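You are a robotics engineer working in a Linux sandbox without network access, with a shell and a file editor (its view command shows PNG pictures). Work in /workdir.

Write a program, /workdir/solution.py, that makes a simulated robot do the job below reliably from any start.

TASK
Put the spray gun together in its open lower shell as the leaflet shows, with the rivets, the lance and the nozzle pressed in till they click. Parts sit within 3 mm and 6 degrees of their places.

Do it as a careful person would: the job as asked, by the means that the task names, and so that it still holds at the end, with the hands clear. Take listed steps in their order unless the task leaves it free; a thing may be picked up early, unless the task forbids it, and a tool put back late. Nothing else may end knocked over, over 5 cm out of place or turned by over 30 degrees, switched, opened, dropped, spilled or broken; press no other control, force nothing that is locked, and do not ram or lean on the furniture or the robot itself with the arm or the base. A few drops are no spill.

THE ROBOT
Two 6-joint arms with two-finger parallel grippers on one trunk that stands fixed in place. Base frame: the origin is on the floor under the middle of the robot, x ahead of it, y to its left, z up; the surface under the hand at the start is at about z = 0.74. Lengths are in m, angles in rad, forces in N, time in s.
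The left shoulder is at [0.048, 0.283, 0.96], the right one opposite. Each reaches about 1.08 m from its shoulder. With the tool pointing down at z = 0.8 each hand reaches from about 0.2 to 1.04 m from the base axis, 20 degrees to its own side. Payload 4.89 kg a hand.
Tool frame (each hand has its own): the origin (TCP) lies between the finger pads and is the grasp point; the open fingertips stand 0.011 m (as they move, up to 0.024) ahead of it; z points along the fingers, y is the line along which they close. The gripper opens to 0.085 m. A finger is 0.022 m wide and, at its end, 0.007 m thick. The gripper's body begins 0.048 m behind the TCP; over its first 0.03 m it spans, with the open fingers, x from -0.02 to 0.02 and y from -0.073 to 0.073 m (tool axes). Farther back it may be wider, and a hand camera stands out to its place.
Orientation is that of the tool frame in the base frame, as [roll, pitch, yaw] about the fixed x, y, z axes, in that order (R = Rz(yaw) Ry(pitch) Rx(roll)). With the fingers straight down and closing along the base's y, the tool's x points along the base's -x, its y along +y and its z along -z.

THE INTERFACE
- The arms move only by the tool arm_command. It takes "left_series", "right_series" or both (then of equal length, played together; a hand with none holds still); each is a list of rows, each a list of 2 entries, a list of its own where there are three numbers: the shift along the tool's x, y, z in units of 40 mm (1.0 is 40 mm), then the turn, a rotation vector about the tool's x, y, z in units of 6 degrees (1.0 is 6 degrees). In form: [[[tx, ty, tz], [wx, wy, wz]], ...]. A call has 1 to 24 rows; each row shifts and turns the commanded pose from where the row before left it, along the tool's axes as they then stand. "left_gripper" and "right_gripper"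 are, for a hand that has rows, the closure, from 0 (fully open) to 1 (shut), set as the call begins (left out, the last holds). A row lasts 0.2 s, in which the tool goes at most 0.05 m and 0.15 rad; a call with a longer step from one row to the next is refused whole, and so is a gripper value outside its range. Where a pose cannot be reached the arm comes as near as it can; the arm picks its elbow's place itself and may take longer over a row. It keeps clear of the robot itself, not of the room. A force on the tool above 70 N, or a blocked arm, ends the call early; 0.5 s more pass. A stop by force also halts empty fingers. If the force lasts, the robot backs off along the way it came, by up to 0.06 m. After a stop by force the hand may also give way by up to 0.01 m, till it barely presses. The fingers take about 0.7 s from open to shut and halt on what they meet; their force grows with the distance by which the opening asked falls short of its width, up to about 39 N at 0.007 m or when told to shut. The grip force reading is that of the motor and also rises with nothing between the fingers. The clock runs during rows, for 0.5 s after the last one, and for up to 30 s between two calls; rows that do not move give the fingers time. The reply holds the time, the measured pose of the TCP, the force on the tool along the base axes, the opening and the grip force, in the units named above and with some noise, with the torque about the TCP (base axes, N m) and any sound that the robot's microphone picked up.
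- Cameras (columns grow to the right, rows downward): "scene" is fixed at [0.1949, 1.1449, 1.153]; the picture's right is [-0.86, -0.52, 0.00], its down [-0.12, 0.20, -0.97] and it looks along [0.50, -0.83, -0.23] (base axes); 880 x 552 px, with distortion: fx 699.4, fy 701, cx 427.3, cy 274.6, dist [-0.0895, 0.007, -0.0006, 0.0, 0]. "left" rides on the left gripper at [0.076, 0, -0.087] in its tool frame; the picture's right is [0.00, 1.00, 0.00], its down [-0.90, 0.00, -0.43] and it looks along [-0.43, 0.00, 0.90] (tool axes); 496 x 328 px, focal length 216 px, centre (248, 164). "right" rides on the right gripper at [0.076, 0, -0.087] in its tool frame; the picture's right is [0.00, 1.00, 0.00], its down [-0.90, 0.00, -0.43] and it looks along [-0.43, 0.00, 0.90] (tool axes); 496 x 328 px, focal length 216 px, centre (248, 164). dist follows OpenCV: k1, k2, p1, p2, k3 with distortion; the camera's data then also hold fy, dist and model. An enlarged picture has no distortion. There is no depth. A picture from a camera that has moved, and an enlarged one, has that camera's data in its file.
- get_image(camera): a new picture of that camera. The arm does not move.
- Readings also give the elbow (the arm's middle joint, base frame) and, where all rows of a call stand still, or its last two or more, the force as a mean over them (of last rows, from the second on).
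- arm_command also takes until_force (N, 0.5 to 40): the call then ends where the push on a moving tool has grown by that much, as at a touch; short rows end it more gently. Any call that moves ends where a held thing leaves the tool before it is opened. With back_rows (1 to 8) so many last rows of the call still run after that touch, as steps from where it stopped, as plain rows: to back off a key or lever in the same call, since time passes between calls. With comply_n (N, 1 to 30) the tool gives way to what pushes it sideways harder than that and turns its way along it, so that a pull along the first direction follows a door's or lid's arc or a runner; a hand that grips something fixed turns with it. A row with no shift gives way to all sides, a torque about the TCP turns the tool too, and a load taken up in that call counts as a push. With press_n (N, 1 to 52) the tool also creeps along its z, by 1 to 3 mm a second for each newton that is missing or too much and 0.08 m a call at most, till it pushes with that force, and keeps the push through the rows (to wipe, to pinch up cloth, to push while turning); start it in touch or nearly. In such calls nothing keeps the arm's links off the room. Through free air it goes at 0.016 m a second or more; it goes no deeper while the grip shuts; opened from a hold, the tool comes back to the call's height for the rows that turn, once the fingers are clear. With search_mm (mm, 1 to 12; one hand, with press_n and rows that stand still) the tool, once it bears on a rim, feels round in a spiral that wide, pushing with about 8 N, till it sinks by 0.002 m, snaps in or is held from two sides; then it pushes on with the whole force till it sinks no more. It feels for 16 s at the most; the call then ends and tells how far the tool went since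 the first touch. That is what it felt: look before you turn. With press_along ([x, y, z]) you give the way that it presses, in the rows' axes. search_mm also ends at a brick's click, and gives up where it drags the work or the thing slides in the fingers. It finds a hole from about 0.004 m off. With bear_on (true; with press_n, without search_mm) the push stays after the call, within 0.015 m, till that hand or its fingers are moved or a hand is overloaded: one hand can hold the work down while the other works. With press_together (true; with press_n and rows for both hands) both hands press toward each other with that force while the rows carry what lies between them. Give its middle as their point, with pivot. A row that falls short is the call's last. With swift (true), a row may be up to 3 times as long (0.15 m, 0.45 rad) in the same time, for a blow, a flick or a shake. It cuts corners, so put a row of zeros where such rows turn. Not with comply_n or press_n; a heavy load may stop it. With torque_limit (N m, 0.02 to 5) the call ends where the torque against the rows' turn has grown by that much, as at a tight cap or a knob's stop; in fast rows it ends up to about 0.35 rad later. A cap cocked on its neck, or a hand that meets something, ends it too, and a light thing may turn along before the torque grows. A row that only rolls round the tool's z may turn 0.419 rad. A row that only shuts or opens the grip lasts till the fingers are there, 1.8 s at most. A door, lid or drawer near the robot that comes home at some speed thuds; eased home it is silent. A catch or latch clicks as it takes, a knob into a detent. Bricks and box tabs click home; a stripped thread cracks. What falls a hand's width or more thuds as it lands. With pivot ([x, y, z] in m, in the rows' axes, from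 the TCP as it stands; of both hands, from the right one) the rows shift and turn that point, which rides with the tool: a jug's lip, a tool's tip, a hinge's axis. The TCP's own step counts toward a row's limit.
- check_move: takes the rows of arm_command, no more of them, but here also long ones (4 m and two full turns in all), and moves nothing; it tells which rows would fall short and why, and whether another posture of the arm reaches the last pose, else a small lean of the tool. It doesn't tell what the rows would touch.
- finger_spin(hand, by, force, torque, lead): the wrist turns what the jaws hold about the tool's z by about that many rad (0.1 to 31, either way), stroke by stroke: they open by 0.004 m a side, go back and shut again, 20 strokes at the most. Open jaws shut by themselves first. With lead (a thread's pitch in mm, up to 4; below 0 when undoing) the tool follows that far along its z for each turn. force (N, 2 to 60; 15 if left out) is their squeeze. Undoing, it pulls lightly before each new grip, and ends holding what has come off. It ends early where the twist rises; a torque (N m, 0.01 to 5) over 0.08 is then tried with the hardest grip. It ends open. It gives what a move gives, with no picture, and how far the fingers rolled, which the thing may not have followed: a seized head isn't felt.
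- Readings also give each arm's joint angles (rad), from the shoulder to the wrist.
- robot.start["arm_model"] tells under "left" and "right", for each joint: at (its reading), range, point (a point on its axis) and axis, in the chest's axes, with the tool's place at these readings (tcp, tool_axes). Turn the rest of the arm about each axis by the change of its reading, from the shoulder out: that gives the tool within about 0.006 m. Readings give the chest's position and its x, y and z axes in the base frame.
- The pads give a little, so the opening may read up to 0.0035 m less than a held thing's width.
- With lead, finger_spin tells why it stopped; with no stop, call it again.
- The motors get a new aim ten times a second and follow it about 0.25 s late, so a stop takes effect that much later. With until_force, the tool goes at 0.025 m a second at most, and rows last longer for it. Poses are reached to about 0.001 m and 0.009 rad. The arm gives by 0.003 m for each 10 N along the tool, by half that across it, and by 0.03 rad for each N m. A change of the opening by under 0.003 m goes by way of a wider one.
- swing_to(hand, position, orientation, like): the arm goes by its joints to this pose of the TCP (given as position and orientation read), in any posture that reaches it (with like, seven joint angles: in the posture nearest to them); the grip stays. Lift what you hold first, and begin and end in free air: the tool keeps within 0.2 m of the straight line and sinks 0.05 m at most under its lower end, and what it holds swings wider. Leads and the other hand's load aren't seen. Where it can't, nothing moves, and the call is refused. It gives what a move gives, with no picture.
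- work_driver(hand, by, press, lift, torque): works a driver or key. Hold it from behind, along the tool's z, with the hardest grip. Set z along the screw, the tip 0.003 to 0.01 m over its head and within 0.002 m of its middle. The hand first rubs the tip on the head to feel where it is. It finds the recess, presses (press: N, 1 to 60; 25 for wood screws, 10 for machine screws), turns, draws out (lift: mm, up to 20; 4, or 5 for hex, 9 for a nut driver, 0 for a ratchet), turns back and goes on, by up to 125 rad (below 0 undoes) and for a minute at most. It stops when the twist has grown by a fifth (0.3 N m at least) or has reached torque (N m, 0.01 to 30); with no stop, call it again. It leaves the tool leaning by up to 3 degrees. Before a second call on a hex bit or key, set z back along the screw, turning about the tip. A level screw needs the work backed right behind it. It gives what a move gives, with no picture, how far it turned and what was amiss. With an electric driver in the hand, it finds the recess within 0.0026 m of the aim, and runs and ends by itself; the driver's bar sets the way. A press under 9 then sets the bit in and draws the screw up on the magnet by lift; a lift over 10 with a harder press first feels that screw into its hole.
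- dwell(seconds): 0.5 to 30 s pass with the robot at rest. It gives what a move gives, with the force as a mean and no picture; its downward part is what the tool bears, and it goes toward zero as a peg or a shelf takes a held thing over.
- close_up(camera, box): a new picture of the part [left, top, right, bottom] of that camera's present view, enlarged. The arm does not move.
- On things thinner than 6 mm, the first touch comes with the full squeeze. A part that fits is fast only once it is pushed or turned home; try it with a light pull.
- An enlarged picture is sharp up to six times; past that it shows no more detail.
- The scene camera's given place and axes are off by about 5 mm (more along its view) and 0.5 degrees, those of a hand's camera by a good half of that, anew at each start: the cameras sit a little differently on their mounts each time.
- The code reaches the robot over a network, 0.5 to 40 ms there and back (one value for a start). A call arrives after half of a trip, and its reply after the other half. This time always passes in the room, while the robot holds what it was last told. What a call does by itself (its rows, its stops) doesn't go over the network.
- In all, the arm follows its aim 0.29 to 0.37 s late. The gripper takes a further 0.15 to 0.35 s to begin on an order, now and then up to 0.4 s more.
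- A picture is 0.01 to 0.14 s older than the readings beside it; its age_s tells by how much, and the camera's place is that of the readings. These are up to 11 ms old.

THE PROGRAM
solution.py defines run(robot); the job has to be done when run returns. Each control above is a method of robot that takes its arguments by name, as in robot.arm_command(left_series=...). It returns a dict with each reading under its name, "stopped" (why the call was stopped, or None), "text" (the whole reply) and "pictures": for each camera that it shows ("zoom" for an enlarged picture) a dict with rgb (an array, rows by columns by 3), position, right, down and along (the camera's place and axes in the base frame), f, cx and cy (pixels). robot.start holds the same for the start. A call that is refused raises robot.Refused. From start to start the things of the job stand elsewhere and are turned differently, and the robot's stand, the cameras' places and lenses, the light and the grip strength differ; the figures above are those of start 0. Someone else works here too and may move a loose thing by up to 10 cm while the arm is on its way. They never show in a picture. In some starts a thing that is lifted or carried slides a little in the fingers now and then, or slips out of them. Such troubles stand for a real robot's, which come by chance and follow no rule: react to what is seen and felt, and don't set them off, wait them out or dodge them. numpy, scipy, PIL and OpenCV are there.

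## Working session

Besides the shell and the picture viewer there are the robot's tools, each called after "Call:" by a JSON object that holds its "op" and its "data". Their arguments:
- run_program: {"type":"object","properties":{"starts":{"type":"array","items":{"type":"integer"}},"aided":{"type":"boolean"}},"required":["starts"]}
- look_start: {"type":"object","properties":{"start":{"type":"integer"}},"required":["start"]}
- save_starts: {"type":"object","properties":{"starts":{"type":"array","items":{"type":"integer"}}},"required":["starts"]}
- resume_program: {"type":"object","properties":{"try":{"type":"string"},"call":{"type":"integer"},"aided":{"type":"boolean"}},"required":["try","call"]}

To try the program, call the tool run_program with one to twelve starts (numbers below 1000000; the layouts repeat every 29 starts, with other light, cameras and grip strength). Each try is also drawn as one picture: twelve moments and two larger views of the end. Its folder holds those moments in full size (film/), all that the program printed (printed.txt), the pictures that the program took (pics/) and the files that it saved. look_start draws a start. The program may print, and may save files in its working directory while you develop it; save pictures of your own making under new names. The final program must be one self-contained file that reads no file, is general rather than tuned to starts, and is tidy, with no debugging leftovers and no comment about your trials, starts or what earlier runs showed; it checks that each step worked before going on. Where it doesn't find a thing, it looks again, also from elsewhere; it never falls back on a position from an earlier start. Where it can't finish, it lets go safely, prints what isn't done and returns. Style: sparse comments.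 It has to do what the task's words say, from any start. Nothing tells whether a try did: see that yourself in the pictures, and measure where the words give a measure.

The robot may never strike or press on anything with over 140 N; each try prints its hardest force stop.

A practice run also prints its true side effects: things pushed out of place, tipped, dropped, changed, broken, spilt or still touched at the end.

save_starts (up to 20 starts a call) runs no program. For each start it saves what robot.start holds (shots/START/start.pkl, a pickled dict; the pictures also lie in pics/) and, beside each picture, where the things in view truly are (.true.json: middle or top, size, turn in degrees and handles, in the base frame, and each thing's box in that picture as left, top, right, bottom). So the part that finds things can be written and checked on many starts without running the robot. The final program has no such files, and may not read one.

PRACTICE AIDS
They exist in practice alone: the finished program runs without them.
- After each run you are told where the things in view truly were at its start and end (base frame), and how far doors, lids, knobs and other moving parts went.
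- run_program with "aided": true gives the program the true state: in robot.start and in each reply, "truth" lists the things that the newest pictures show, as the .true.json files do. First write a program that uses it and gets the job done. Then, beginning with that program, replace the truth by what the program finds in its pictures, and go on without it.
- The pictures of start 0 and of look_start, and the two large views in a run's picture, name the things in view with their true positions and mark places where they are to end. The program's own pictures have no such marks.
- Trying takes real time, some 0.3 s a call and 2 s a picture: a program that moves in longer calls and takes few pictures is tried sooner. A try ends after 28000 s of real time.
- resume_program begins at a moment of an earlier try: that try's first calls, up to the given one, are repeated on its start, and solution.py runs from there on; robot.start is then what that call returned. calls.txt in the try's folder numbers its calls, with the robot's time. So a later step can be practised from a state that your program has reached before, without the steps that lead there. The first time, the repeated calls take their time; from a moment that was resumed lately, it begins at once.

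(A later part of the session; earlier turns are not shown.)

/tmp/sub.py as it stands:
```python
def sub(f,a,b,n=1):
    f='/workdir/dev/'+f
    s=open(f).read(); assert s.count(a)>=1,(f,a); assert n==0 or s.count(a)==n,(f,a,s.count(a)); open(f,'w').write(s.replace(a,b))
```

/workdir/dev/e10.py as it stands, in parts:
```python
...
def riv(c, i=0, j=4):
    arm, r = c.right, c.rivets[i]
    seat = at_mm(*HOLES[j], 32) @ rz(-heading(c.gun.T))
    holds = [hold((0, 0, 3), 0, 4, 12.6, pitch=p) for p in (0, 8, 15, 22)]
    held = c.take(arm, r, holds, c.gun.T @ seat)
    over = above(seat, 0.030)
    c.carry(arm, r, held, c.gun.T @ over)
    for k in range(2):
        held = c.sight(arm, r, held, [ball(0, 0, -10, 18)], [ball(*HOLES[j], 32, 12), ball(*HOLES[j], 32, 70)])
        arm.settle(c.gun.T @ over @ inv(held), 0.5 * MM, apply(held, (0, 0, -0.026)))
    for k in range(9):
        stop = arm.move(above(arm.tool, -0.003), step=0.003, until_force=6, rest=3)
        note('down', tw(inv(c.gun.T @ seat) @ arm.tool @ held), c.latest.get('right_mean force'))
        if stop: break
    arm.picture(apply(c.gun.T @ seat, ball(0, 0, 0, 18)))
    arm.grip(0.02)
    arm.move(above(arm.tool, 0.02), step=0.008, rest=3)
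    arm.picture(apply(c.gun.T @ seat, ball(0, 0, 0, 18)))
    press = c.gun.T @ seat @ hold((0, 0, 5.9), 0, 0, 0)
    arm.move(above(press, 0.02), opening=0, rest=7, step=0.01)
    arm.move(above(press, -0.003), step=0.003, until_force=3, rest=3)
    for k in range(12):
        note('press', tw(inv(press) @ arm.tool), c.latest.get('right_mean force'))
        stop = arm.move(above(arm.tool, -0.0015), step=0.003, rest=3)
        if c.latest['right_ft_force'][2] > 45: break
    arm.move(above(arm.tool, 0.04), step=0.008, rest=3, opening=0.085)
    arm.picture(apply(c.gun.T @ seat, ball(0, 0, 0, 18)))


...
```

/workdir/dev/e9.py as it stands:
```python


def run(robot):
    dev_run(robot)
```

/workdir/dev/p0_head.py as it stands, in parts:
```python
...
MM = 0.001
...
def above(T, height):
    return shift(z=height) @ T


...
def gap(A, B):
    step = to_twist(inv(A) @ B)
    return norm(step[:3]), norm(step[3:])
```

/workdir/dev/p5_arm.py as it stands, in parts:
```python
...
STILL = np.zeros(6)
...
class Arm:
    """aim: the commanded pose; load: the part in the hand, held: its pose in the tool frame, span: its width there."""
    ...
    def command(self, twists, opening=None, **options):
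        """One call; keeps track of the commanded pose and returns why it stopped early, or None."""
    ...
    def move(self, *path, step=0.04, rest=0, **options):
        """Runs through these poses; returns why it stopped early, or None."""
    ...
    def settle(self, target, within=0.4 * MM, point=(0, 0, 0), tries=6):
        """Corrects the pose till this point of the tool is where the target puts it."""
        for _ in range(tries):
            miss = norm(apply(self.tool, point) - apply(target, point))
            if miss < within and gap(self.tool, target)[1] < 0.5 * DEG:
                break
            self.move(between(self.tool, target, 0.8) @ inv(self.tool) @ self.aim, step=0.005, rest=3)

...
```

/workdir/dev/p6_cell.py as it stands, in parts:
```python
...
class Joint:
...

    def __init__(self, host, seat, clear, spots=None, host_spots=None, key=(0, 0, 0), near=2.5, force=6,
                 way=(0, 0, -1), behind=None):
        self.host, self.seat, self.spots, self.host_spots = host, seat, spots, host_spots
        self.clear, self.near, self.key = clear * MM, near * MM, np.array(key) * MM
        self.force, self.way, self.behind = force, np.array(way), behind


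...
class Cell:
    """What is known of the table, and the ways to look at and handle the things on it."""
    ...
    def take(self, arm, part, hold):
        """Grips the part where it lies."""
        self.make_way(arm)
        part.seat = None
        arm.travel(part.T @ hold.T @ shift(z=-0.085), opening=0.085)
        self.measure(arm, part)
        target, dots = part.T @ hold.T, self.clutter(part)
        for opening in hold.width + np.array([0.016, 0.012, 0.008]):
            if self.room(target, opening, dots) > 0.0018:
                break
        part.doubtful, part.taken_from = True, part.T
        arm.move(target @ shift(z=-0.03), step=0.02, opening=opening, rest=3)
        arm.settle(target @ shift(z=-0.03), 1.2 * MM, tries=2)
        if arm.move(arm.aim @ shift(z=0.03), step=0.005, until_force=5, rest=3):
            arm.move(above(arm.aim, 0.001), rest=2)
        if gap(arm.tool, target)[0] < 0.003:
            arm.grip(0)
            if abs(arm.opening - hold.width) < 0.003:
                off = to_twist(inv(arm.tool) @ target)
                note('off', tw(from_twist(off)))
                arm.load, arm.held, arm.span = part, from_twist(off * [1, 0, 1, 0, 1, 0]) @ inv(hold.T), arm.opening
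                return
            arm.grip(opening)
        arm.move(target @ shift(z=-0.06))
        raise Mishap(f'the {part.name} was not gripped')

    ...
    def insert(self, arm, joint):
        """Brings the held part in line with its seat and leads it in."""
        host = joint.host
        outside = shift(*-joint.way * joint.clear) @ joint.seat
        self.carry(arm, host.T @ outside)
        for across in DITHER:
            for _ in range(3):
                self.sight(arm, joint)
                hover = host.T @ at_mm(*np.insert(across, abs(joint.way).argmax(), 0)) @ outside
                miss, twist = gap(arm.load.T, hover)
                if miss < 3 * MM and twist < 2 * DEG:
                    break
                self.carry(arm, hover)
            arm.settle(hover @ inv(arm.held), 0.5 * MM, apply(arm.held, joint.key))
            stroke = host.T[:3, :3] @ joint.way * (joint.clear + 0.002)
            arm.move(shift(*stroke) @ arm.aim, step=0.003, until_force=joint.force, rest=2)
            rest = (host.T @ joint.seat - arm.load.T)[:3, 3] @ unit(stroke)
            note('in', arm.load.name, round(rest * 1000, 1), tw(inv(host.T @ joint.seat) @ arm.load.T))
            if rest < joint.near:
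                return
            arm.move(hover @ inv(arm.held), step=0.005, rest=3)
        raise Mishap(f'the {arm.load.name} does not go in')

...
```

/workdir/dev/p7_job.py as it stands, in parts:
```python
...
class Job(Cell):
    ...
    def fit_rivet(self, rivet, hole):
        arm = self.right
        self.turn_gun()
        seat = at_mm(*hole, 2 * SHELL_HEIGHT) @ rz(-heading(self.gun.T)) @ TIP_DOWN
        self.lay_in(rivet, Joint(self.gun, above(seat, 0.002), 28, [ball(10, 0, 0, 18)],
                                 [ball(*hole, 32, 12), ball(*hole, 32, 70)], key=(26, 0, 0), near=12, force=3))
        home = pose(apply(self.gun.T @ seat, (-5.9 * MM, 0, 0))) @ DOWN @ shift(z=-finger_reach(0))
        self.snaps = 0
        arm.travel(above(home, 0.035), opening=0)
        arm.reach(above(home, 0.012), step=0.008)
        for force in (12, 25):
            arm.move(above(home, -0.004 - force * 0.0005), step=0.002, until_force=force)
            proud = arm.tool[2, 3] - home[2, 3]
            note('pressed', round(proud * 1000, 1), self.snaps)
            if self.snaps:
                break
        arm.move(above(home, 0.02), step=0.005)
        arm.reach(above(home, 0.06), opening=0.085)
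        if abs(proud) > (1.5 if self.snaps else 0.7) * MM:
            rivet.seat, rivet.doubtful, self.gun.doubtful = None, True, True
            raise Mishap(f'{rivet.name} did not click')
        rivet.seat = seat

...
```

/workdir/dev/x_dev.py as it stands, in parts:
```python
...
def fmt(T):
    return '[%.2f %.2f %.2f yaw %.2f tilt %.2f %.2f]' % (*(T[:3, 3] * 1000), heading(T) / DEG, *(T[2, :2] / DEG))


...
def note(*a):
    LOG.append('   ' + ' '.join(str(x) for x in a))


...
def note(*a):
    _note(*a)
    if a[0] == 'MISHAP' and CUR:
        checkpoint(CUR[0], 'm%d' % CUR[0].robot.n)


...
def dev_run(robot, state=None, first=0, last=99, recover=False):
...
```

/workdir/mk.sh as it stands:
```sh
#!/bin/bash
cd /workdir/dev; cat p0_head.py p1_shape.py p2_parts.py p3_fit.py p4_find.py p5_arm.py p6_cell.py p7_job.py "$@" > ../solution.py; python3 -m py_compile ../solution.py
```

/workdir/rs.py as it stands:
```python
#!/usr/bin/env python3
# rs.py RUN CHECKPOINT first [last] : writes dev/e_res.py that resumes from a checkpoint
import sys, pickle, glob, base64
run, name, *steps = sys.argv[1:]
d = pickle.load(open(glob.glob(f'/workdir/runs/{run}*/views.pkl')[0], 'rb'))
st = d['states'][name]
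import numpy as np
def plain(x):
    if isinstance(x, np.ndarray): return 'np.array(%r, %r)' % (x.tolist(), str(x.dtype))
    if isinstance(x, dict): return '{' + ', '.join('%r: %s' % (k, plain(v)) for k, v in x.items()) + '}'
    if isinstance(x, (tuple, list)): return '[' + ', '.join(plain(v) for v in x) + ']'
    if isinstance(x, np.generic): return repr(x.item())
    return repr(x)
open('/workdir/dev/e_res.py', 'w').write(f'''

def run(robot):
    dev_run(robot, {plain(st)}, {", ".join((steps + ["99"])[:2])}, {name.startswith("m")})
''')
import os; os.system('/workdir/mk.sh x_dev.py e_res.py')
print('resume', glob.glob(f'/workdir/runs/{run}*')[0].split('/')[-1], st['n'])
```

```bash
cd /workdir && python3 - <<'E'
exec(open('/tmp/sub.py').read())
sub('p6_cell.py','''            arm.move(above(arm.aim, 0.001), rest=2)
        if gap''','''            arm.move(above(arm.aim, 0.001), rest=2)
        elif gap(arm.tool, target)[0] > 0.002:
            arm.settle(target, 1.6 * MM, tries=4)
        if gap''')
E
./mk.sh x_dev.py e9.py; cat > /tmp/st.py <<'E'
import sys,re,glob
for f in sorted(sum((glob.glob(f'/workdir/runs/{r}*/log.txt') for r in sys.argv[1:]),[])):
    L=open(f).read().split('\n')
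    low=[]
    for l in L:
        m=re.match(r'   (sight|seated) (.*?) \[([\d. ]+)\] (.*)',l)
        if m:
            s=[float(x) for x in m[3].split()]
            if min(s)<0.55: low.append(f'{m[1]} {m[2]} {s}')
            if m[1]=='sight':
                h=eval(m[4].split('in hand ')[1].split(' host')[0])
                if max(map(abs,h[:3]))>1.8 or max(map(abs,h[3:]))>3: low.append(f'SLID {m[2]} {h}')
        m=re.match(r'   in (.*?) ([-\d.]+) \[',l)
        if m and float(m[2])>(12 if 'rivet' in m[1] else 2.5): low.append(f'stuck {m[1]} {m[2]}')
        if 'MISHAP' in l or 'TROUBLE' in l or 'aside' in l: low.append(l.strip()[:60])
    F=max(max(abs(float(x)) for x in m.split(',')) for m in re.findall(r'F\[([^\]]*)\]','\n'.join(L)))
    print(f.split('/')[-2],'Fmax',F,'|',' ; '.join(low))
    g=[l for l in L if 'INGUN' in l]
    if g:
        ref={'pipe':(-14.5,-23,16,-124),'trigger':(9.5,-2,14,0),'lock':(55.5,-64,15,0),'lance':(-218,62,16,None),'nozzle':(-314,62,16,None)}
        bad=[];nr=0
        for e in g[0].split('INGUN ')[1].split(' | '):
            n,p,a=e.split(); p=[float(x) for x in p.split(',')]
            if n=='rivet':
                nr+=1
                if min(max(abs(p[0]-x),abs(p[1]-y),abs(p[2]-22)) for x,y in [(56.1,-7.5),(20.2,79.1),(-38.1,-74.9),(-90.8,76.6),(-69.6,46.7)])>1.6: bad.append(e)
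            elif n=='shell':
                if p not in ([0,0,14],[0,0,24]) or a!='0': bad.append(e)
            elif n in ref:
                r=ref[n]
                if max(abs(x-y) for x,y in zip(p,r))>1.6 or (r[3] is not None and abs(float(a)-r[3])>1): bad.append(e)
        print('     rivets',nr,'off:',bad)
    else: print('     no verdict')
E
python3 /tmp/st.py 026 027
```

```text
026_start0 Fmax 23.6 | aside lance right [620.00 -190.45 751.65 yaw -90.00 tilt 0.0 ; sight nozzle [0.41, 0.78] ; sight nozzle [0.41, 0.78] ; MISHAP the nozzle did not click
     no verdict
026_start11 Fmax 9.3 | MISHAP the left hand did not arrive ; MISHAP the left hand did not arrive ; stuck valve pipe 7.2 ; stuck valve pipe 7.3 ; MISHAP the trigger was not gripped ; stuck trigger 20.5 ; aside lance right [620.00 -190.45 751.44 yaw -90.00 tilt 0.0 ; sight rivet 1 [0.53, 0.93] ; stuck rivet 1 21.4 ; sight rivet 5 [0.52, 0.88] ; sight nozzle [0.51, 0.82]
     rivets 5 off: ['lock 56,-63,15 2']
026_start18 Fmax 15.8 | aside trigger left [829.15 285.33 740.24 yaw -90.00 tilt 0.0 ; aside lance right [620.00 -190.45 751.68 yaw -90.00 tilt 0.0 ; sight nozzle [0.44, 0.78] ; sight nozzle [0.43, 0.77]
     rivets 5 off: ['lance -217,64,16 -118', 'nozzle -314,64,15 -54']
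026_start5 Fmax 8.4 | aside lance right [680.32 -160.32 751.55 yaw -45.00 tilt 0.0 ; sight nozzle [0.41, 0.81] ; sight nozzle [0.45, 0.81]
     rivets 5 off: []
027_start1 Fmax 8.4 | aside lance right [620.00 -190.45 752.15 yaw -90.00 tilt 0.0 ; stuck rivet 5 21.4 ; stuck rivet 5 23.6
     rivets 5 off: []
027_start2 Fmax 13.6 | aside lance right [620.00 -190.45 751.37 yaw -90.00 tilt 0.0
     rivets 5 off: []
027_start3 Fmax 9.0 | aside lance right [699.57 -160.12 751.63 yaw -165.00 tilt 0. ; stuck rivet 1 23.7 ; stuck rivet 1 22.5 ; MISHAP the rivet 4 was not gripped ; sight rivet 5 [0.47, 0.9]
     rivets 5 off: ['nozzle -314,60,15 -18']
027_start4 Fmax 13.4 | stuck trigger lock 20.3 ; stuck trigger lock 19.9 ; stuck trigger lock 21.0 ; aside lance right [660.12 -190.43 750.80 yaw -75.00 tilt 0.0 ; stuck rivet 2 20.7
     rivets 5 off: ['lance -218,64,16 158', 'nozzle -314,64,16 58']
027_start6 Fmax 13.1 | MISHAP the trigger was not gripped ; aside lance right [660.12 -190.43 751.18 yaw -75.00 tilt 0.0 ; stuck rivet 2 21.8 ; stuck rivet 2 23.7
     rivets 5 off: ['nozzle -313,60,15 -4']
027_start7 Fmax 11.1 | stuck trigger lock 21.3 ; aside lance right [620.00 -190.45 750.84 yaw -90.00 tilt 0.0 ; stuck rivet 1 21.6 ; stuck rivet 1 22.1 ; stuck rivet 1 22.7 ; stuck rivet 1 24.3 ; stuck rivet 1 24.7 ; MISHAP the rivet 3 was not gripped ; MISHAP the rivet 3 was not gripped ; stuck rivet 3 23.4 ; stuck rivet 4 20.9 ; stuck rivet 5 23.3 ; stuck rivet 5 23.1
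     rivets 5 off: []
```

Call:
{"op": "run_program", "data": {"starts": [8,9,10,12,13,14], "aided": true}}

```text
start 8: the program ran to its end; ended at 768 s after 502 calls; force stops 0; side effects: none; picture: runs/028_start8/film.png
truly, at the start (base frame, m): lower gun shell middle [0.848, 0.013, 0.754], turned -90.0 degrees; gun valve pipe middle [0.826, 0.282, 0.751], turned 94.0 degrees; gun trigger middle [0.828, 0.358, 0.75], turned -114.0 degrees; trigger lock middle [0.659, 0.33, 0.75], turned -75.0 degrees; top gun shell middle [0.74, -0.222, 0.748], turned -87.0 degrees; push rivet middle [0.93, -0.137, 0.76], turned 180.0 degrees; push rivet middle [0.93, -0.173, 0.76], turned 180.0 degrees; push rivet middle [0.93, -0.209, 0.76], turned 180.0 degrees; push rivet middle [0.93, -0.245, 0.76], turned 180.0 degrees; push rivet middle [0.93, -0.281, 0.76], turned 180.0 degrees; short lance middle [0.67, 0.003, 0.751], turned 39.0 degrees; lance nozzle middle [0.93, -0.338, 0.773], turned -167.0 degrees; black lead middle [0.693, -0.436, 0.743]; black plug middle [0.78, -0.415, 0.746], turned -90.0 degrees; black plug middle [0.78, -0.457, 0.746], turned -90.0 degrees; red plug middle [0.784, -0.509, 0.746], turned -90.0 degrees
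truly, at the end (base frame, m): lower gun shell middle [0.749, 0.047, 0.754], turned 89.0 degrees; gun valve pipe middle [0.772, 0.032, 0.756], turned -35.0 degrees; gun trigger middle [0.751, 0.056, 0.754], turned 90.0 degrees; trigger lock middle [0.813, 0.102, 0.755], turned 90.0 degrees; top gun shell middle [0.749, 0.047, 0.764], turned 89.0 degrees; push rivet middle [0.757, 0.103, 0.762], turned 179.0 degrees; push rivet middle [0.67, 0.068, 0.762], turned 180.0 degrees; push rivet middle [0.823, 0.008, 0.762], turned -176.0 degrees; push rivet middle [0.67, -0.043, 0.762], turned 180.0 degrees; push rivet middle [0.701, -0.022, 0.762], turned 178.0 degrees; short lance middle [0.684, -0.17, 0.756], turned -166.0 degrees; lance nozzle middle [0.683, -0.266, 0.756], turned 178.0 degrees; black lead middle [0.693, -0.436, 0.743]; black plug middle [0.78, -0.415, 0.746], turned -90.0 degrees; red lead middle [0.697, -0.53, 0.743]; black plug middle [0.78, -0.457, 0.746], turned -90.0 degrees
the nozzle slipped; trying again
done 751.4 494

start 9: the program ran to its end; ended at 694 s after 466 calls; force stops 0; side effects: none; picture: runs/028_start9/film.png
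truly, at the start (base frame, m): lower gun shell middle [0.839, 0.044, 0.754], turned -93.0 degrees; gun valve pipe middle [0.723, 0.306, 0.751], turned 106.0 degrees; gun trigger middle [0.668, 0.299, 0.75], turned -72.0 degrees; trigger lock middle [0.829, 0.366, 0.75], turned -77.0 degrees; top gun shell middle [0.734, -0.224, 0.748], turned -112.0 degrees; push rivet middle [0.93, -0.137, 0.76], turned 180.0 degrees; push rivet middle [0.93, -0.173, 0.76], turned 180.0 degrees; push rivet middle [0.93, -0.209, 0.76], turned 180.0 degrees; push rivet middle [0.93, -0.245, 0.76], turned 180.0 degrees; push rivet middle [0.93, -0.281, 0.76], turned 180.0 degrees; short lance middle [0.634, 0.068, 0.751], turned 8.0 degrees; lance nozzle middle [0.93, -0.338, 0.773], turned -167.0 degrees; black lead middle [0.693, -0.436, 0.743]; black plug middle [0.78, -0.415, 0.746], turned -90.0 degrees; black plug middle [0.78, -0.457, 0.746], turned -90.0 degrees
truly, at the end (base frame, m): lower gun shell middle [0.751, 0.051, 0.754], turned 91.0 degrees; gun valve pipe middle [0.774, 0.037, 0.756], turned -33.0 degrees; gun trigger middle [0.753, 0.06, 0.754], turned 90.0 degrees; trigger lock middle [0.814, 0.107, 0.755], turned 92.0 degrees; top gun shell middle [0.751, 0.051, 0.764], turned 91.0 degrees; push rivet middle [0.758, 0.107, 0.762], turned 180.0 degrees; push rivet middle [0.671, 0.07, 0.762], turned -180.0 degrees; push rivet middle [0.826, 0.013, 0.762], turned 179.0 degrees; push rivet middle [0.675, -0.041, 0.762], turned -179.0 degrees; push rivet middle [0.705, -0.02, 0.762], turned 178.0 degrees; short lance middle [0.692, -0.168, 0.756], turned -19.0 degrees; lance nozzle middle [0.694, -0.264, 0.755], turned 125.0 degrees; black lead middle [0.693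, -0.436, 0.743]; black plug middle [0.78, -0.415, 0.746], turned -90.0 degrees; red lead middle [0.697, -0.53, 0.743]; black plug middle [0.78, -0.457, 0.746], turned -90.0 degrees
done 676.9 458

start 10: the program ran to its end; ended at 768 s after 499 calls; force stops 0; side effects: none; picture: runs/028_start10/film.png
truly, at the start (base frame, m): lower gun shell middle [0.869, 0.046, 0.754], turned -106.0 degrees; gun valve pipe middle [0.808, 0.35, 0.751], turned 99.0 degrees; gun trigger middle [0.824, 0.202, 0.75], turned -89.0 degrees; trigger lock middle [0.822, 0.295, 0.75], turned -100.0 degrees; top gun shell middle [0.799, -0.24, 0.748], turned -92.0 degrees; push rivet middle [0.93, -0.137, 0.76], turned 180.0 degrees; push rivet middle [0.93, -0.173, 0.76], turned 180.0 degrees; push rivet middle [0.93, -0.209, 0.76], turned 180.0 degrees; push rivet middle [0.93, -0.245, 0.76], turned 180.0 degrees; push rivet middle [0.93, -0.281, 0.76], turned 180.0 degrees; short lance middle [0.634, -0.057, 0.751], turned 21.0 degrees; lance nozzle middle [0.93, -0.338, 0.773], turned -167.0 degrees; green lead middle [0.701, -0.624, 0.743]; red lead middle [0.697, -0.53, 0.743]
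truly, at the end (base frame, m): lower gun shell middle [0.75, 0.049, 0.754], turned 91.0 degrees; gun valve pipe middle [0.773, 0.035, 0.756], turned -33.0 degrees; gun trigger middle [0.751, 0.059, 0.754], turned 91.0 degrees; trigger lock middle [0.812, 0.105, 0.755], turned 91.0 degrees; top gun shell middle [0.75, 0.049, 0.764], turned 91.0 degrees; push rivet middle [0.756, 0.105, 0.762], turned 178.0 degrees; push rivet middle [0.67, 0.069, 0.762], turned -178.0 degrees; push rivet middle [0.825, 0.011, 0.762], turned -179.0 degrees; push rivet middle [0.673, -0.042, 0.762], turned 180.0 degrees; push rivet middle [0.703, -0.021, 0.762], turned 177.0 degrees; short lance middle [0.69, -0.169, 0.756], turned -21.0 degrees; lance nozzle middle [0.691, -0.265, 0.756], turned 75.0 degrees; black lead middle [0.693, -0.436, 0.743]; black plug middle [0.78, -0.415, 0.746], turned -90.0 degrees; red lead middle [0.697, -0.53, 0.743]; black plug middle [0.78, -0.457, 0.746], turned -90.0 degrees
done 748.1 489

start 12: the program ran to its end; ended at 702 s after 457 calls; force stops 0; side effects: none; picture: runs/028_start12/film.png
truly, at the start (base frame, m): lower gun shell middle [0.848, 0.027, 0.754], turned -87.0 degrees; gun valve pipe middle [0.789, 0.314, 0.751], turned 129.0 degrees; gun trigger middle [0.78, 0.309, 0.75], turned -111.0 degrees; trigger lock middle [0.699, 0.381, 0.75], turned -65.0 degrees; top gun shell middle [0.758, -0.239, 0.748], turned -97.0 degrees; push rivet middle [0.93, -0.137, 0.76], turned 180.0 degrees; push rivet middle [0.93, -0.173, 0.76], turned 180.0 degrees; push rivet middle [0.93, -0.209, 0.76], turned 180.0 degrees; push rivet middle [0.93, -0.245, 0.76], turned 180.0 degrees; push rivet middle [0.93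, -0.281, 0.76], turned 180.0 degrees; short lance middle [0.665, 0.001, 0.751], turned 29.0 degrees; lance nozzle middle [0.93, -0.338, 0.773], turned -167.0 degrees; black lead middle [0.693, -0.436, 0.743]; black plug middle [0.78, -0.415, 0.746], turned -90.0 degrees; black plug middle [0.78, -0.457, 0.746], turned -90.0 degrees; red lead middle [0.697, -0.53, 0.743]
truly, at the end (base frame, m): lower gun shell middle [0.747, 0.047, 0.754], turned 91.0 degrees; gun valve pipe middle [0.77, 0.033, 0.756], turned -33.0 degrees; gun trigger middle [0.749, 0.057, 0.754], turned 91.0 degrees; trigger lock middle [0.81, 0.104, 0.755], turned 92.0 degrees; top gun shell middle [0.747, 0.047, 0.764], turned 91.0 degrees; push rivet middle [0.754, 0.103, 0.762], turned 179.0 degrees; push rivet middle [0.668, 0.067, 0.762], turned -179.0 degrees; push rivet middle [0.822, 0.01, 0.762], turned 180.0 degrees; push rivet middle [0.671, -0.044, 0.762], turned 179.0 degrees; push rivet middle [0.701, -0.023, 0.762], turned 179.0 degrees; short lance middle [0.688, -0.171, 0.756], turned -128.0 degrees; lance nozzle middle [0.689, -0.267, 0.756], turned 86.0 degrees; black lead middle [0.693, -0.436, 0.743]; black plug middle [0.78, -0.415, 0.746], turned -90.0 degrees; red lead middle [0.697, -0.53, 0.743]; black plug middle [0.78, -0.457, 0.746], turned -90.0 degrees
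done 684.7 449

start 13: the program ran to its end; ended at 731 s after 497 calls; force stops 0; side effects: none; picture: runs/028_start13/film.png
truly, at the start (base frame, m): lower gun shell middle [0.838, 0.022, 0.754], turned -83.0 degrees; gun valve pipe middle [0.759, 0.326, 0.751], turned 102.0 degrees; gun trigger middle [0.747, 0.277, 0.75], turned -83.0 degrees; trigger lock middle [0.796, 0.405, 0.75], turned -121.0 degrees; top gun shell middle [0.758, -0.267, 0.748], turned -81.0 degrees; push rivet middle [0.93, -0.137, 0.76], turned 180.0 degrees; push rivet middle [0.93, -0.173, 0.76], turned 180.0 degrees; push rivet middle [0.93, -0.209, 0.76], turned 180.0 degrees; push rivet middle [0.93, -0.245, 0.76], turned 180.0 degrees; push rivet middle [0.93, -0.281, 0.76], turned 180.0 degrees; short lance middle [0.647, 0.027, 0.751], turned 25.0 degrees; lance nozzle middle [0.93, -0.338, 0.773], turned -167.0 degrees; black lead middle [0.693, -0.436, 0.743]
truly, at the end (base frame, m): lower gun shell middle [0.751, 0.05, 0.754], turned 90.0 degrees; gun valve pipe middle [0.774, 0.035, 0.756], turned -33.0 degrees; gun trigger middle [0.753, 0.059, 0.754], turned 91.0 degrees; trigger lock middle [0.815, 0.106, 0.755], turned 91.0 degrees; top gun shell middle [0.751, 0.05, 0.764], turned 90.0 degrees; push rivet middle [0.758, 0.105, 0.762], turned -180.0 degrees; push rivet middle [0.672, 0.069, 0.762], turned -177.0 degrees; push rivet middle [0.826, 0.012, 0.762], turned 178.0 degrees; push rivet middle [0.675, -0.042, 0.762], turned -179.0 degrees; push rivet middle [0.705, -0.02, 0.762], turned 180.0 degrees; short lance middle [0.691, -0.169, 0.756], turned -16.0 degrees; lance nozzle middle [0.692, -0.264, 0.756], turned 64.0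 degrees; black lead middle [0.693, -0.436, 0.743]; black plug middle [0.78, -0.415, 0.746], turned -90.0 degrees; red lead middle [0.697, -0.53, 0.743]; black plug middle [0.78, -0.457, 0.746], turned -90.0 degrees
the valve pipe was not gripped; trying again
done 713.4 488

start 14: the program ran to its end; ended at 780 s after 513 calls; force stops 0; side effects: none; picture: runs/028_start14/film.png
truly, at the start (base frame, m): lower gun shell middle [0.892, 0.019, 0.754], turned -78.0 degrees; gun valve pipe middle [0.731, 0.297, 0.751], turned 99.0 degrees; gun trigger middle [0.671, 0.151, 0.75], turned -96.0 degrees; trigger lock middle [0.667, 0.26, 0.75], turned -72.0 degrees; top gun shell middle [0.748, -0.258, 0.748], turned -94.0 degrees; push rivet middle [0.93, -0.137, 0.76], turned 180.0 degrees; push rivet middle [0.93, -0.173, 0.76], turned 180.0 degrees; push rivet middle [0.93, -0.209, 0.76], turned 180.0 degrees; push rivet middle [0.93, -0.245, 0.76], turned 180.0 degrees; push rivet middle [0.93, -0.281, 0.76], turned 180.0 degrees; short lance middle [0.704, 0.0, 0.751], turned 9.0 degrees; lance nozzle middle [0.93, -0.338, 0.773], turned -167.0 degrees; black lead middle [0.693, -0.436, 0.743]
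truly, at the end (base frame, m): lower gun shell middle [0.747, 0.049, 0.754], turned 90.0 degrees; gun valve pipe middle [0.77, 0.034, 0.756], turned -34.0 degrees; gun trigger middle [0.749, 0.058, 0.754], turned 90.0 degrees; trigger lock middle [0.811, 0.104, 0.755], turned 90.0 degrees; top gun shell middle [0.747, 0.049, 0.764], turned 90.0 degrees; push rivet middle [0.755, 0.105, 0.762], turned -180.0 degrees; push rivet middle [0.668, 0.07, 0.762], turned 160.0 degrees; push rivet middle [0.821, 0.01, 0.762], turned 179.0 degrees; push rivet middle [0.669, -0.041, 0.762], turned 180.0 degrees; push rivet middle [0.699, -0.021, 0.762], turned 179.0 degrees; short lance middle [0.684, -0.169, 0.756], turned -3.0 degrees; lance nozzle middle [0.684, -0.265, 0.756], turned 124.0 degrees; black lead middle [0.693, -0.436, 0.743]; black plug middle [0.78, -0.415, 0.746], turned -90.0 degrees; red lead middle [0.697, -0.53, 0.743]; black plug middle [0.78, -0.457, 0.746], turned -90.0 degrees
the trigger lock was not gripped; trying again
done 763.3 505
```

```bash
cd /workdir; python3 /tmp/st.py 028 | cut -c1-700; grep -n -B8 -A22 "MISHAP" runs/028_start8/log.txt | cut -c1-200 | sed -e 's/M\[[^]]*\]//'
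```

```text
028_start10 Fmax 9.8 | stuck valve pipe 7.3 ; aside lance right [620.00 -190.45 751.41 yaw -90.00 tilt 0.0 ; stuck rivet 1 21.5
     rivets 5 off: ['rivet -90,79,22 89', 'lance -217,64,16 -112', 'nozzle -313,64,16 -15']
028_start12 Fmax 8.0 | aside lance right [660.12 -190.43 751.72 yaw -75.00 tilt 0.0 ; stuck rivet 2 21.5 ; stuck rivet 2 22.7
     rivets 5 off: []
028_start13 Fmax 12.1 | MISHAP the valve pipe was not gripped ; aside lance right [640.12 -190.43 751.65 yaw -75.00 tilt 0.0 ; stuck rivet 1 21.9 ; stuck rivet 2 21.5 ; stuck rivet 4 23.3
     rivets 5 off: ['lance -219,60,16 -106', 'nozzle -314,59,16 -26']
028_start14 Fmax 8.5 | MISHAP the trigger lock was not gripped ; SLID trigger [0.52, 0.06, 2.32, 0.04, 0.28, 0.29] ; stuck trigger 19.6 ; aside lance right [620.00 -190.45 751.72 yaw -90.00 tilt 0.0 ; stuck rivet 1 24.0 ; stuck rivet 3 20.7 ; stuck rivet 3 21.8
     rivets 5 off: []
028_start8 Fmax 14.5 | stuck trigger lock 20.2 ; aside lance right [660.32 -160.32 750.97 yaw -45.00 tilt 0.0 ; sight rivet 4 [0.53, 0.76] ; MISHAP the nozzle slipped
     rivets 5 off: []
028_start9 Fmax 12.1 | stuck valve pipe 6.9 ; stuck trigger 21.2 ; aside lance right [620.00 -190.45 751.72 yaw -90.00 tilt 0.0 ; stuck rivet 2 20.8 ; stuck rivet 2 21.6 ; stuck rivet 4 21.2
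     rivets 5 off: []
392-#406 t620.9 r n6 {'right_gripper': 0.55} p[928.8, -326.4, 818.1] F[0.0, -0.5, 0.6]  w37.8 g0 
393-#407 t622.3 r n4 {} p[930.2, -325.9, 820.2] F[-0.1, -0.2, 0.1]  w37.8 g0 
394-#408 t624.8 r n9 {'until_force': 5} p[930.2, -325.1, 790.3] F[-0.1, 0.0, 0.2]  w37.8 g0 
395-#409 t627.2 r n7 {'right_gripper': 1.0} p[930.2, -325.1, 790.3] F[0.1, -0.3, -0.5]  w21.6 g24 
396-   off [0.11, 0.32, -0.04, 0.03, -0.17, -0.05]
397-   carry nozzle [9, 10, 11, 11, 11, 10, 9, 9, 5, 6, 7, 7, 8, 9, 9, 10, 11, 12, 12, 13, 14, 14, 15, 16, 24, 27, 28, 28]
398-#410 t628.3 r n2 {'until_force': 15} p[930.1, -325.2, 799.8] F[-0.4, 0.0, -0.6]  w21.6 g24 
399-#411 t633.8 r n24 {} p[713.2, -301.2, 798.3] F[-0.2, -0.7, 0.8]  w0.0 g20 
400:   MISHAP the nozzle slipped
401-   CHECKPOINT m411 411
402-#412 t634.5 r n4 {} p[713.3, -301.1, 798.1] F[0.3, 0.6, -0.4]  w0.0 g20 stopped in row 1 (right hand): the held thing left the tool; the commanded pose is now the measured one|
403-#413 t636.9 l n7 {'left_gripper': 0.29} p[684.3, 28.2, 769.4] F[0.5, 0.3, 0.1]  w60.3 g0 
404-#414 t638.4 l n4 {} p[684.0, 33.8, 793.6] F[-0.3, 0.2, 0.4]  w60.3 g0 
405-#415 t640.4 l n7 {'left_gripper': 0.0} p[683.2, 47.2, 842.6] F[-0.6, 0.4, 0.7]  w85.0 g0 
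406-#416 t644.5 l n17 {} p[564.6, 359.3, 981.9] F[-0.5, -0.5, 0.2]  w85.0 g0 
407-#417 t648.1 r n15 {'right_gripper': 0.0} p[757.7, -350.2, 879.2] F[0.6, 0.0, 0.5]  w85.1 g0 
408-#419 t650.2 r n7 {'right_gripper': 0.0} p[757.2, -229.3, 878.1] F[0.4, -0.8, 0.1]  w85.1 g0 
409-   fit nozzle [0.07, 0.16, 0.09, 0.09, 0.05, 0.73, 0.06, 0.69] [714.92 -307.57 750.49 yaw 109.00 tilt 0.00 0.09] [-19.48, 0.48, -29.85, -0.0, -0.0, -1.0]
410-#421 t653.6 r n10 {} p[579.8, -360.1, 978.4] F[0.6, -0.7, -0.4]  w85.1 g0 
411-#422 t657.1 l n14 {'left_gripper': 0.0} p[782.8, -11.0, 932.1] F[0.0, 0.5, -0.4]  w85.0 g0 
412-#424 t659.1 l n7 {'left_gripper': 0.0} p[784.5, 110.8, 933.6] F[-0.8, 0.6, -0.3]  w85.0 g0 
413-   fit gun [0.76, 0.76, 0.76, 0.76] [747.56 48.34 739.54 yaw 89.93 tilt -0.00 0.00] [-1.91, -1.0, 0.0, 0.0, 0.0, -0.92]
414-#426 t663.5 l n16 {'left_gripper': 0.0} p[685.6, 48.2, 854.2] F[1.1, 0.1, -0.1]  w85.0 g0 
415-   fit gun [0.7, 0.82] [747.54 48.13 739.54 yaw 90.03 tilt -0.00 0.00] [-0.21, 0.02, 0.0, -0.0, 0.0, 0.1]
416-#431 t665.6 l n6 {'left_gripper': 0.2} p[683.8, 33.9, 800.7] F[0.6, 0.6, -0.1]  w68.2 g0 
417-#432 t667.0 l n4 {} p[684.2, 34.8, 799.9] F[-1.1, -0.4, 0.0]  w68.2 g0 
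418-#433 t669.5 l n9 {'until_force': 5} p[685.6, 26.6, 770.8] F[0.4, 0.1, -0.2]  w68.2 g0 
419-#434 t671.9 l n7 {'left_gripper': 1.0} p[685.5, 26.7, 770.9] F[0.8, -0.9, 1.0]  w51.7 g24 
420-   off [0.64, -0.95, 0.25, -0.04, 0.18, -0.02]
421-#435 t675.2 r n13 {'right_gripper': 0.0} p[718.9, -318.6, 855.5] F[-0.4, -0.4, -0.4]  w85.1 g0 
422-   fit nozzle [0.91, 0.91] [715.16 -307.72 750.49 yaw 108.52 tilt 0.00 0.09] [-0.22, -0.17, 0.0, -0.0, -0.0, -0.48]
```

```bash
cd /workdir && grep -B12 -A32 -m1 "in rivet 1" runs/027_start7/log.txt | cut -c1-170 | sed -e 's/M\[[^]]*\]//'
```

```text
#262 t364.7 r n6 {} p[756.9, 102.8, 826.4] F[0.0, 0.1, -0.1]  w12.5 g26 
#263 t366.1 r n4 {} p[756.9, 102.8, 826.4] F[-0.4, -0.3, -0.2]  w12.5 g26 
   sight rivet 1 [0.94 0.85] in hand [0.13, 0.01, -0.13, -0.07, -0.13, 0.01] host [0.08, 0.09, 0.0, -0.0, 0.0, 0.01]
   carry rivet 1 [8, 8]
#267 t367.5 r n2 {'until_force': 15} p[755.8, 102.0, 834.8] F[0.1, 0.4, -0.3]  w12.5 g26 
#268 t369.4 r n6 {} p[757.0, 101.5, 825.7] F[0.0, -0.2, -0.2]  w12.5 g26 
#269 t370.8 r n4 {} p[757.0, 101.5, 825.7] F[0.7, 0.7, -0.1]  w12.5 g26 
#270 t372.4 r n5 {} p[752.2, 104.3, 824.3] F[-0.6, 0.2, 0.4]  w12.5 g26 
#271 t373.8 r n4 {} p[751.5, 104.6, 824.2] F[0.7, -0.5, 0.5]  w12.5 g26 
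#272 t375.2 r n4 {} p[751.6, 105.1, 823.4] F[0.3, 0.8, -0.4]  w12.5 g26 
#273 t376.7 r n4 {} p[751.5, 105.2, 823.3] F[1.4, -0.4, 1.1]  w12.5 g26 
#274 t378.0 r n12 {'until_force': 3} p[751.6, 105.2, 817.3] F[0.2, -0.1, -0.3]  w12.5 g26 stopped in row 4 (right hand): |
   in rivet 1 21.6 [-21.64, 0.01, -0.26, -0.26, 0.29, 0.28]
#275 t379.6 r n5 {} p[751.8, 105.3, 824.7] F[-0.5, 0.1, -0.6]  w12.5 g26 
   sight rivet 1 [0.94 0.89] in hand [-0.05, -0.01, -0.13, -0.08, 0.23, 0.01] host [-0.15, -0.83, 0.0, -0.0, 0.0, -0.16]
#279 t381.4 r n4 {} p[751.8, 105.3, 823.6] F[0.4, -0.1, -0.1]  w12.5 g26 
#280 t382.8 r n4 {} p[752.3, 104.9, 823.2] F[-0.2, -0.5, -0.2]  w12.5 g26 
#281 t384.1 r n12 {'until_force': 3} p[752.0, 104.9, 817.6] F[1.1, 0.1, -0.2]  w12.5 g26 stopped in row 4 (right hand): |
   in rivet 1 22.1 [-22.08, -0.02, 0.3, 0.03, 0.3, -0.2]
#282 t385.8 r n5 {} p[752.0, 105.0, 824.1] F[0.5, 0.4, 0.1]  w12.5 g26 
   sight rivet 1 [0.94 0.91] in hand [-0.02, -0.0, -0.06, -0.11, 0.15, 0.02] host [0.28, -0.34, 0.0, -0.0, 0.0, -0.13]
#286 t387.5 r n4 {} p[752.5, 105.6, 824.1] F[0.9, 0.0, -0.5]  w12.5 g25 
#287 t388.9 r n4 {} p[752.6, 106.5, 824.2] F[0.2, -0.6, -0.7]  w12.5 g26 
#288 t390.4 r n4 {} p[752.3, 105.3, 824.0] F[0.5, -0.5, 0.9]  w12.5 g26 
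#289 t391.8 r n4 {} p[751.6, 105.8, 823.0] F[0.7, -0.2, -0.1]  w12.5 g26 
#290 t393.2 r n4 {} p[753.2, 106.0, 823.0] F[-0.1, 0.7, -0.7]  w12.5 g26 
#291 t394.6 r n4 {} p[751.0, 106.1, 824.1] F[0.2, 0.7, 0.0]  w12.5 g26 
#292 t396.0 r n12 {'until_force': 3} p[751.2, 107.1, 818.2] F[0.0, 0.2, -0.5]  w12.5 g26 stopped in row 4 (right hand): |
   in rivet 1 22.7 [-22.73, -1.92, 1.6, -0.12, 0.18, -0.1]
#293 t397.6 r n5 {} p[751.7, 105.7, 823.6] F[-0.2, -0.3, 0.4]  w12.5 g26 
   sight rivet 1 [0.94 0.92] in hand [-0.03, 0.01, 0.03, -0.1, 0.04, 0.02] host [1.89, 0.04, 0.0, -0.0, 0.0, 0.42]
#297 t399.4 r n4 {} p[753.1, 106.1, 824.7] F[-0.8, -0.3, -1.0]  w12.5 g26 
#298 t400.8 r n4 {} p[753.5, 106.7, 822.9] F[-0.2, 0.8, 0.7]  w12.5 g26 
#299 t402.2 r n4 {} p[753.2, 105.7, 823.2] F[0.8, 0.8, 0.5]  w12.5 g25 
#300 t403.6 r n4 {} p[752.2, 106.4, 824.2] F[0.3, 0.4, -0.7]  w12.5 g26 
#301 t405.1 r n4 {} p[753.1, 105.9, 823.3] F[0.9, 0.8, 0.5]  w12.5 g26 
#302 t406.2 r n12 {'until_force': 3} p[753.6, 105.6, 819.8] F[0.4, -0.3, 0.2]  w12.5 g26 stopped in row 3 (right hand): |
   in rivet 1 24.3 [-24.29, 1.43, -1.16, 0.29, -0.15, -0.35]
#303 t407.7 r n4 {} p[752.4, 107.4, 823.9] F[0.4, 0.4, -0.1]  w12.5 g26 
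   sight rivet 1 [0.94 0.89] in hand [0.0, 0.01, -0.03, -0.12, 0.16, 0.02] host [-0.25, -0.29, -0.0, 0.0, 0.0, -0.07]
#307 t409.4 r n4 {} p[753.9, 107.5, 822.9] F[0.2, 0.2, 0.7]  w12.5 g25 
#308 t410.8 r n4 {} p[753.1, 108.0, 824.0] F[1.4, -1.2, -0.5]  w12.5 g26 
#309 t412.2 r n4 {} p[753.6, 107.5, 824.0] F[0.2, -0.8, -0.6]  w12.5 g26 
#310 t413.7 r n4 {} p[753.7, 107.5, 823.0] F[0.5, -0.2, -0.7]  w12.5 g26 
#311 t415.1 r n4 {} p[753.7, 107.5, 823.0] F[-0.1, -0.3, -0.9]  w12.5 g26 
```

```bash
cd /workdir && python3 - <<'E'
exec(open('/tmp/sub.py').read())
sub('p7_job.py','near=12, force=3))','near=12))')
E
python3 rs.py 027_start7 s5 6 10; grep -h " in rivet" runs/02[678]*/log.txt | awk '$4>12' | cut -c1-80 | head -40
```

```text
resume 027_start7 183
   in rivet 1 21.4 [-21.43, 1.92, 0.85, 0.25, -0.07, -0.06]
   in rivet 5 21.4 [-21.36, -0.67, 0.69, -0.03, -0.23, 0.22]
   in rivet 5 23.6 [-23.57, -0.44, -0.8, -0.08, 0.15, -0.08]
   in rivet 1 23.7 [-23.67, 0.35, -1.22, 0.05, 0.37, 0.19]
   in rivet 1 22.5 [-22.47, -0.55, 0.31, -0.04, -0.14, 0.05]
   in rivet 2 20.7 [-20.67, -0.58, -0.19, 0.32, -0.14, -0.1]
   in rivet 2 21.8 [-21.81, -0.41, 0.03, 0.23, -0.22, 0.14]
   in rivet 2 23.7 [-23.74, -0.24, -0.5, -0.14, -0.01, -0.1]
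   in rivet 1 21.6 [-21.64, 0.01, -0.26, -0.26, 0.29, 0.28]
   in rivet 1 22.1 [-22.08, -0.02, 0.3, 0.03, 0.3, -0.2]
   in rivet 1 22.7 [-22.73, -1.92, 1.6, -0.12, 0.18, -0.1]
   in rivet 1 24.3 [-24.29, 1.43, -1.16, 0.29, -0.15, -0.35]
   in rivet 1 24.7 [-24.72, -1.26, -1.54, 0.27, -0.58, 0.08]
   in rivet 3 23.4 [-23.38, -0.02, -1.14, 0.18, 0.11, 0.17]
   in rivet 4 20.9 [-20.9, -0.41, 0.33, 0.12, -0.03, 0.09]
   in rivet 5 23.3 [-23.29, 0.07, -1.13, -0.05, 0.25, -0.18]
   in rivet 5 23.1 [-23.1, -0.81, -0.69, 0.11, 0.17, -0.0]
   in rivet 1 21.5 [-21.55, 0.15, -1.4, -0.21, -0.11, 0.37]
   in rivet 2 21.5 [-21.46, -0.77, 0.27, 0.03, 0.28, 0.17]
   in rivet 2 22.7 [-22.72, -0.02, 0.14, 0.0, -0.22, -0.18]
   in rivet 1 21.9 [-21.94, -0.38, -0.76, 0.12, -0.37, 0.08]
   in rivet 2 21.5 [-21.52, 0.31, -0.2, -0.14, 0.24, 0.05]
   in rivet 4 23.3 [-23.34, 0.39, -1.16, -0.14, -0.21, -0.12]
   in rivet 1 24.0 [-23.96, 0.11, -1.06, 0.16, 0.1, -0.16]
   in rivet 3 20.7 [-20.73, -0.38, -0.38, -0.14, 0.07, -0.11]
   in rivet 3 21.8 [-21.77, 0.19, -0.59, -0.01, 0.06, -0.02]
   in rivet 2 20.8 [-20.83, 0.02, 0.28, -0.3, -0.33, -0.03]
   in rivet 2 21.6 [-21.64, 0.11, 0.08, 0.02, -0.41, 0.16]
   in rivet 4 21.2 [-21.17, -0.56, -0.0, -0.08, 0.12, -0.06]
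```

Call:
{"op": "resume_program", "data": {"try": "027_start7", "call": 183, "aided": true}}

```text
start 7: the program ran to its end; ended at 585 s after 209 calls; force stops 0; side effects: none; picture: runs/029_start7/film.png
truly, at the start (base frame, m): lower gun shell middle [0.838, 0.026, 0.754], turned -85.0 degrees; gun valve pipe middle [0.786, 0.331, 0.751], turned 86.0 degrees; gun trigger middle [0.702, 0.197, 0.75], turned -60.0 degrees; trigger lock middle [0.704, 0.338, 0.75], turned -77.0 degrees; top gun shell middle [0.774, -0.234, 0.748], turned -82.0 degrees; push rivet middle [0.93, -0.137, 0.76], turned 180.0 degrees; push rivet middle [0.93, -0.173, 0.76], turned 180.0 degrees; push rivet middle [0.93, -0.209, 0.76], turned 180.0 degrees; push rivet middle [0.93, -0.245, 0.76], turned 180.0 degrees; push rivet middle [0.93, -0.281, 0.76], turned 180.0 degrees; short lance middle [0.685, 0.033, 0.751], turned 3.0 degrees; lance nozzle middle [0.93, -0.338, 0.773], turned -167.0 degrees; black lead middle [0.693, -0.436, 0.743]; black plug middle [0.78, -0.415, 0.746], turned -90.0 degrees; black plug middle [0.78, -0.457, 0.746], turned -90.0 degrees; red lead middle [0.697, -0.53, 0.743]
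truly, at the end (base frame, m): lower gun shell middle [0.748, 0.05, 0.754], turned 91.0 degrees; gun valve pipe middle [0.772, 0.036, 0.756], turned -22.0 degrees; gun trigger middle [0.749, 0.06, 0.754], turned 92.0 degrees; trigger lock middle [0.811, 0.106, 0.755], turned 91.0 degrees; top gun shell middle [0.748, 0.05, 0.764], turned 91.0 degrees; push rivet middle [0.755, 0.106, 0.762], turned -179.0 degrees; push rivet middle [0.668, 0.069, 0.762], turned -180.0 degrees; push rivet middle [0.823, 0.012, 0.762], turned 179.0 degrees; push rivet middle [0.672, -0.042, 0.762], turned 179.0 degrees; push rivet middle [0.702, -0.02, 0.762], turned -179.0 degrees; short lance middle [0.619, -0.189, 0.751], turned 15.0 degrees; lance nozzle middle [0.93, -0.338, 0.773], turned -167.0 degrees; black lead middle [0.693, -0.436, 0.743]; black plug middle [0.78, -0.415, 0.746], turned -90.0 degrees; red lead middle [0.697, -0.53, 0.743]; black plug middle [0.78, -0.457, 0.746], turned -90.0 degrees
done 568.4 384
```

```bash
cd /workdir; grep -h " in rivet\|sight rivet\|seated rivet\|pressed" runs/029_start7/log.txt | cut -c1-150
```

```text
   sight rivet 1 [0.93 0.92] in hand [-0.08, -0.12, -0.41, 0.28, 0.81, -0.02] host [-0.25, -0.75, 0.0, 0.0, 0.0, 0.45]
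   in rivet 1 1.7 [-1.71, 0.09, -0.11, 0.1, -0.14, 0.21]
   seated rivet 1 [0.9  0.93] [0.0, 0.01, 0.53, -0.35, -0.0, 0.0]
   pressed 0.7 1
   sight rivet 2 [0.72 0.88] in hand [-0.05, -0.39, -0.32, 0.86, 0.38, -0.08] host [0.1, 0.41, 0.0, 0.0, -0.0, 0.05]
   in rivet 2 1.3 [-1.32, 0.99, 0.68, -0.0, -0.09, -0.06]
   seated rivet 2 [0.91 0.94] [0.0, -0.27, 0.71, 0.22, 0.0, -0.0]
   pressed 0.8 1
   sight rivet 3 [0.82 0.79] in hand [-0.16, -0.19, 0.02, 0.57, 0.67, 0.01] host [-0.95, 0.36, 0.0, 0.0, 0.0, -0.17]
   in rivet 3 -0.0 [0.02, -0.53, -0.63, 0.38, 0.11, -0.2]
   seated rivet 3 [0.92 0.82] [0.0, -0.42, 0.33, 0.08, -0.0, 0.0]
   pressed 0.7 1
   sight rivet 4 [0.6 0.8] in hand [0.42, 0.28, 0.11, -0.65, 0.21, -0.02] host [0.72, 0.3, -0.0, -0.0, -0.0, 0.01]
   in rivet 4 -0.7 [0.72, -0.58, 0.32, -0.1, 0.04, 0.04]
   seated rivet 4 [0.92 0.75] [0.0, 0.48, 0.87, 0.28, 0.0, -0.0]
   pressed 0.9 1
   sight rivet 5 [0.8  0.88] in hand [0.39, 0.07, -0.04, -0.26, 0.33, -0.0] host [-0.04, -0.49, -0.0, 0.0, -0.0, 0.02]
   sight rivet 5 [0.83 0.88] in hand [0.06, -0.01, -0.28, -0.11, 0.11, -0.0] host [0.4, 0.01, -0.0, 0.0, -0.0, 0.01]
   in rivet 5 1.1 [-1.12, 0.62, 0.02, -0.34, -0.28, -0.2]
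   seated rivet 5 [0.91 0.87] [0.0, -0.29, 0.49, 0.12, -0.0, -0.0]
   pressed 0.9 1
```

```bash
cd /workdir && python3 - <<'E'
exec(open('/tmp/sub.py').read())
sub('p6_cell.py','''key=(0, 0, 0), near=2.5, force=6,
                 way=(0, 0, -1), behind=None):''','''key=(0, 0, 0), near=2.5, way=(0, 0, -1),
                 behind=None):''')
sub('p6_cell.py','self.force, self.way, self.behind = force, np.array(way), behind','self.way, self.behind = np.array(way), behind')
sub('p6_cell.py','until_force=joint.force','until_force=6')
E
cat > dev/x_drop.py <<'E'


# ---- development only: lets go of each part once on its way
DROPS = {}
_reach = Arm.reach
_insert = Cell.insert
INSERTING = []


def drop_insert(self, arm, joint):
    INSERTING.append(1)
    try:
        return _insert(self, arm, joint)
    finally:
        INSERTING.clear()


def drop_reach(self, *path, **options):
    part = self.load
    if part is not None and INSERTING and part.name in DROPS and len(path) > 2:
        share = DROPS.pop(part.name)
        k = max(1, int(round(share * len(path))))
        self.move(*path[:k], rest=2, **options)
        note('DROP', part.name, share, fmt(part.T))
        self.load = None
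        self.command([STILL] * 3, self.opening + 0.006)
        self.move(above(self.aim, 0.002), rest=3)
        self.load = part
        self.command([STILL] * 5, 0)
    return _reach(self, *path, **options)


Arm.reach = drop_reach
Cell.insert = drop_insert


def plan_drops(robot, names, salt=0):
    rng = np.random.default_rng(int(abs(sum(robot.start['left_joint angles'])) * 1000) + salt)
    for name in names:
        DROPS[name] = round(float(min(1, rng.uniform(0.05, 1.25))), 2)
    note('DROPS', DROPS)
E
cat > dev/e13.py <<'E'


def run(robot):
    plan_drops(robot, ['valve pipe', 'trigger lock', 'trigger', 'top shell', 'rivet 1', 'rivet 3', 'rivet 5', 'lance', 'nozzle'])
    dev_run(robot)
E
sed -i 's#mk.sh x_dev.py e_res.py#mk.sh x_dev.py x_drop.py e_res.py#; s#^def run(robot):#def run(robot):\n    DROPS.update({os.environ.get("DROPS", "{}")})#; s#^import sys, pickle, glob, base64#import sys, pickle, glob, os#' rs.py; tail -12 rs.py
./mk.sh x_dev.py x_drop.py e13.py
```

```text
    if isinstance(x, dict): return '{' + ', '.join('%r: %s' % (k, plain(v)) for k, v in x.items()) + '}'
    if isinstance(x, (tuple, list)): return '[' + ', '.join(plain(v) for v in x) + ']'
    if isinstance(x, np.generic): return repr(x.item())
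    return repr(x)
open('/workdir/dev/e_res.py', 'w').write(f'''

def run(robot):
    DROPS.update({os.environ.get("DROPS", "{}")})
    dev_run(robot, {plain(st)}, {", ".join((steps + ["99"])[:2])}, {name.startswith("m")})
''')
import os; os.system('/workdir/mk.sh x_dev.py x_drop.py e_res.py')
print('resume', glob.glob(f'/workdir/runs/{run}*')[0].split('/')[-1], st['n'])
```

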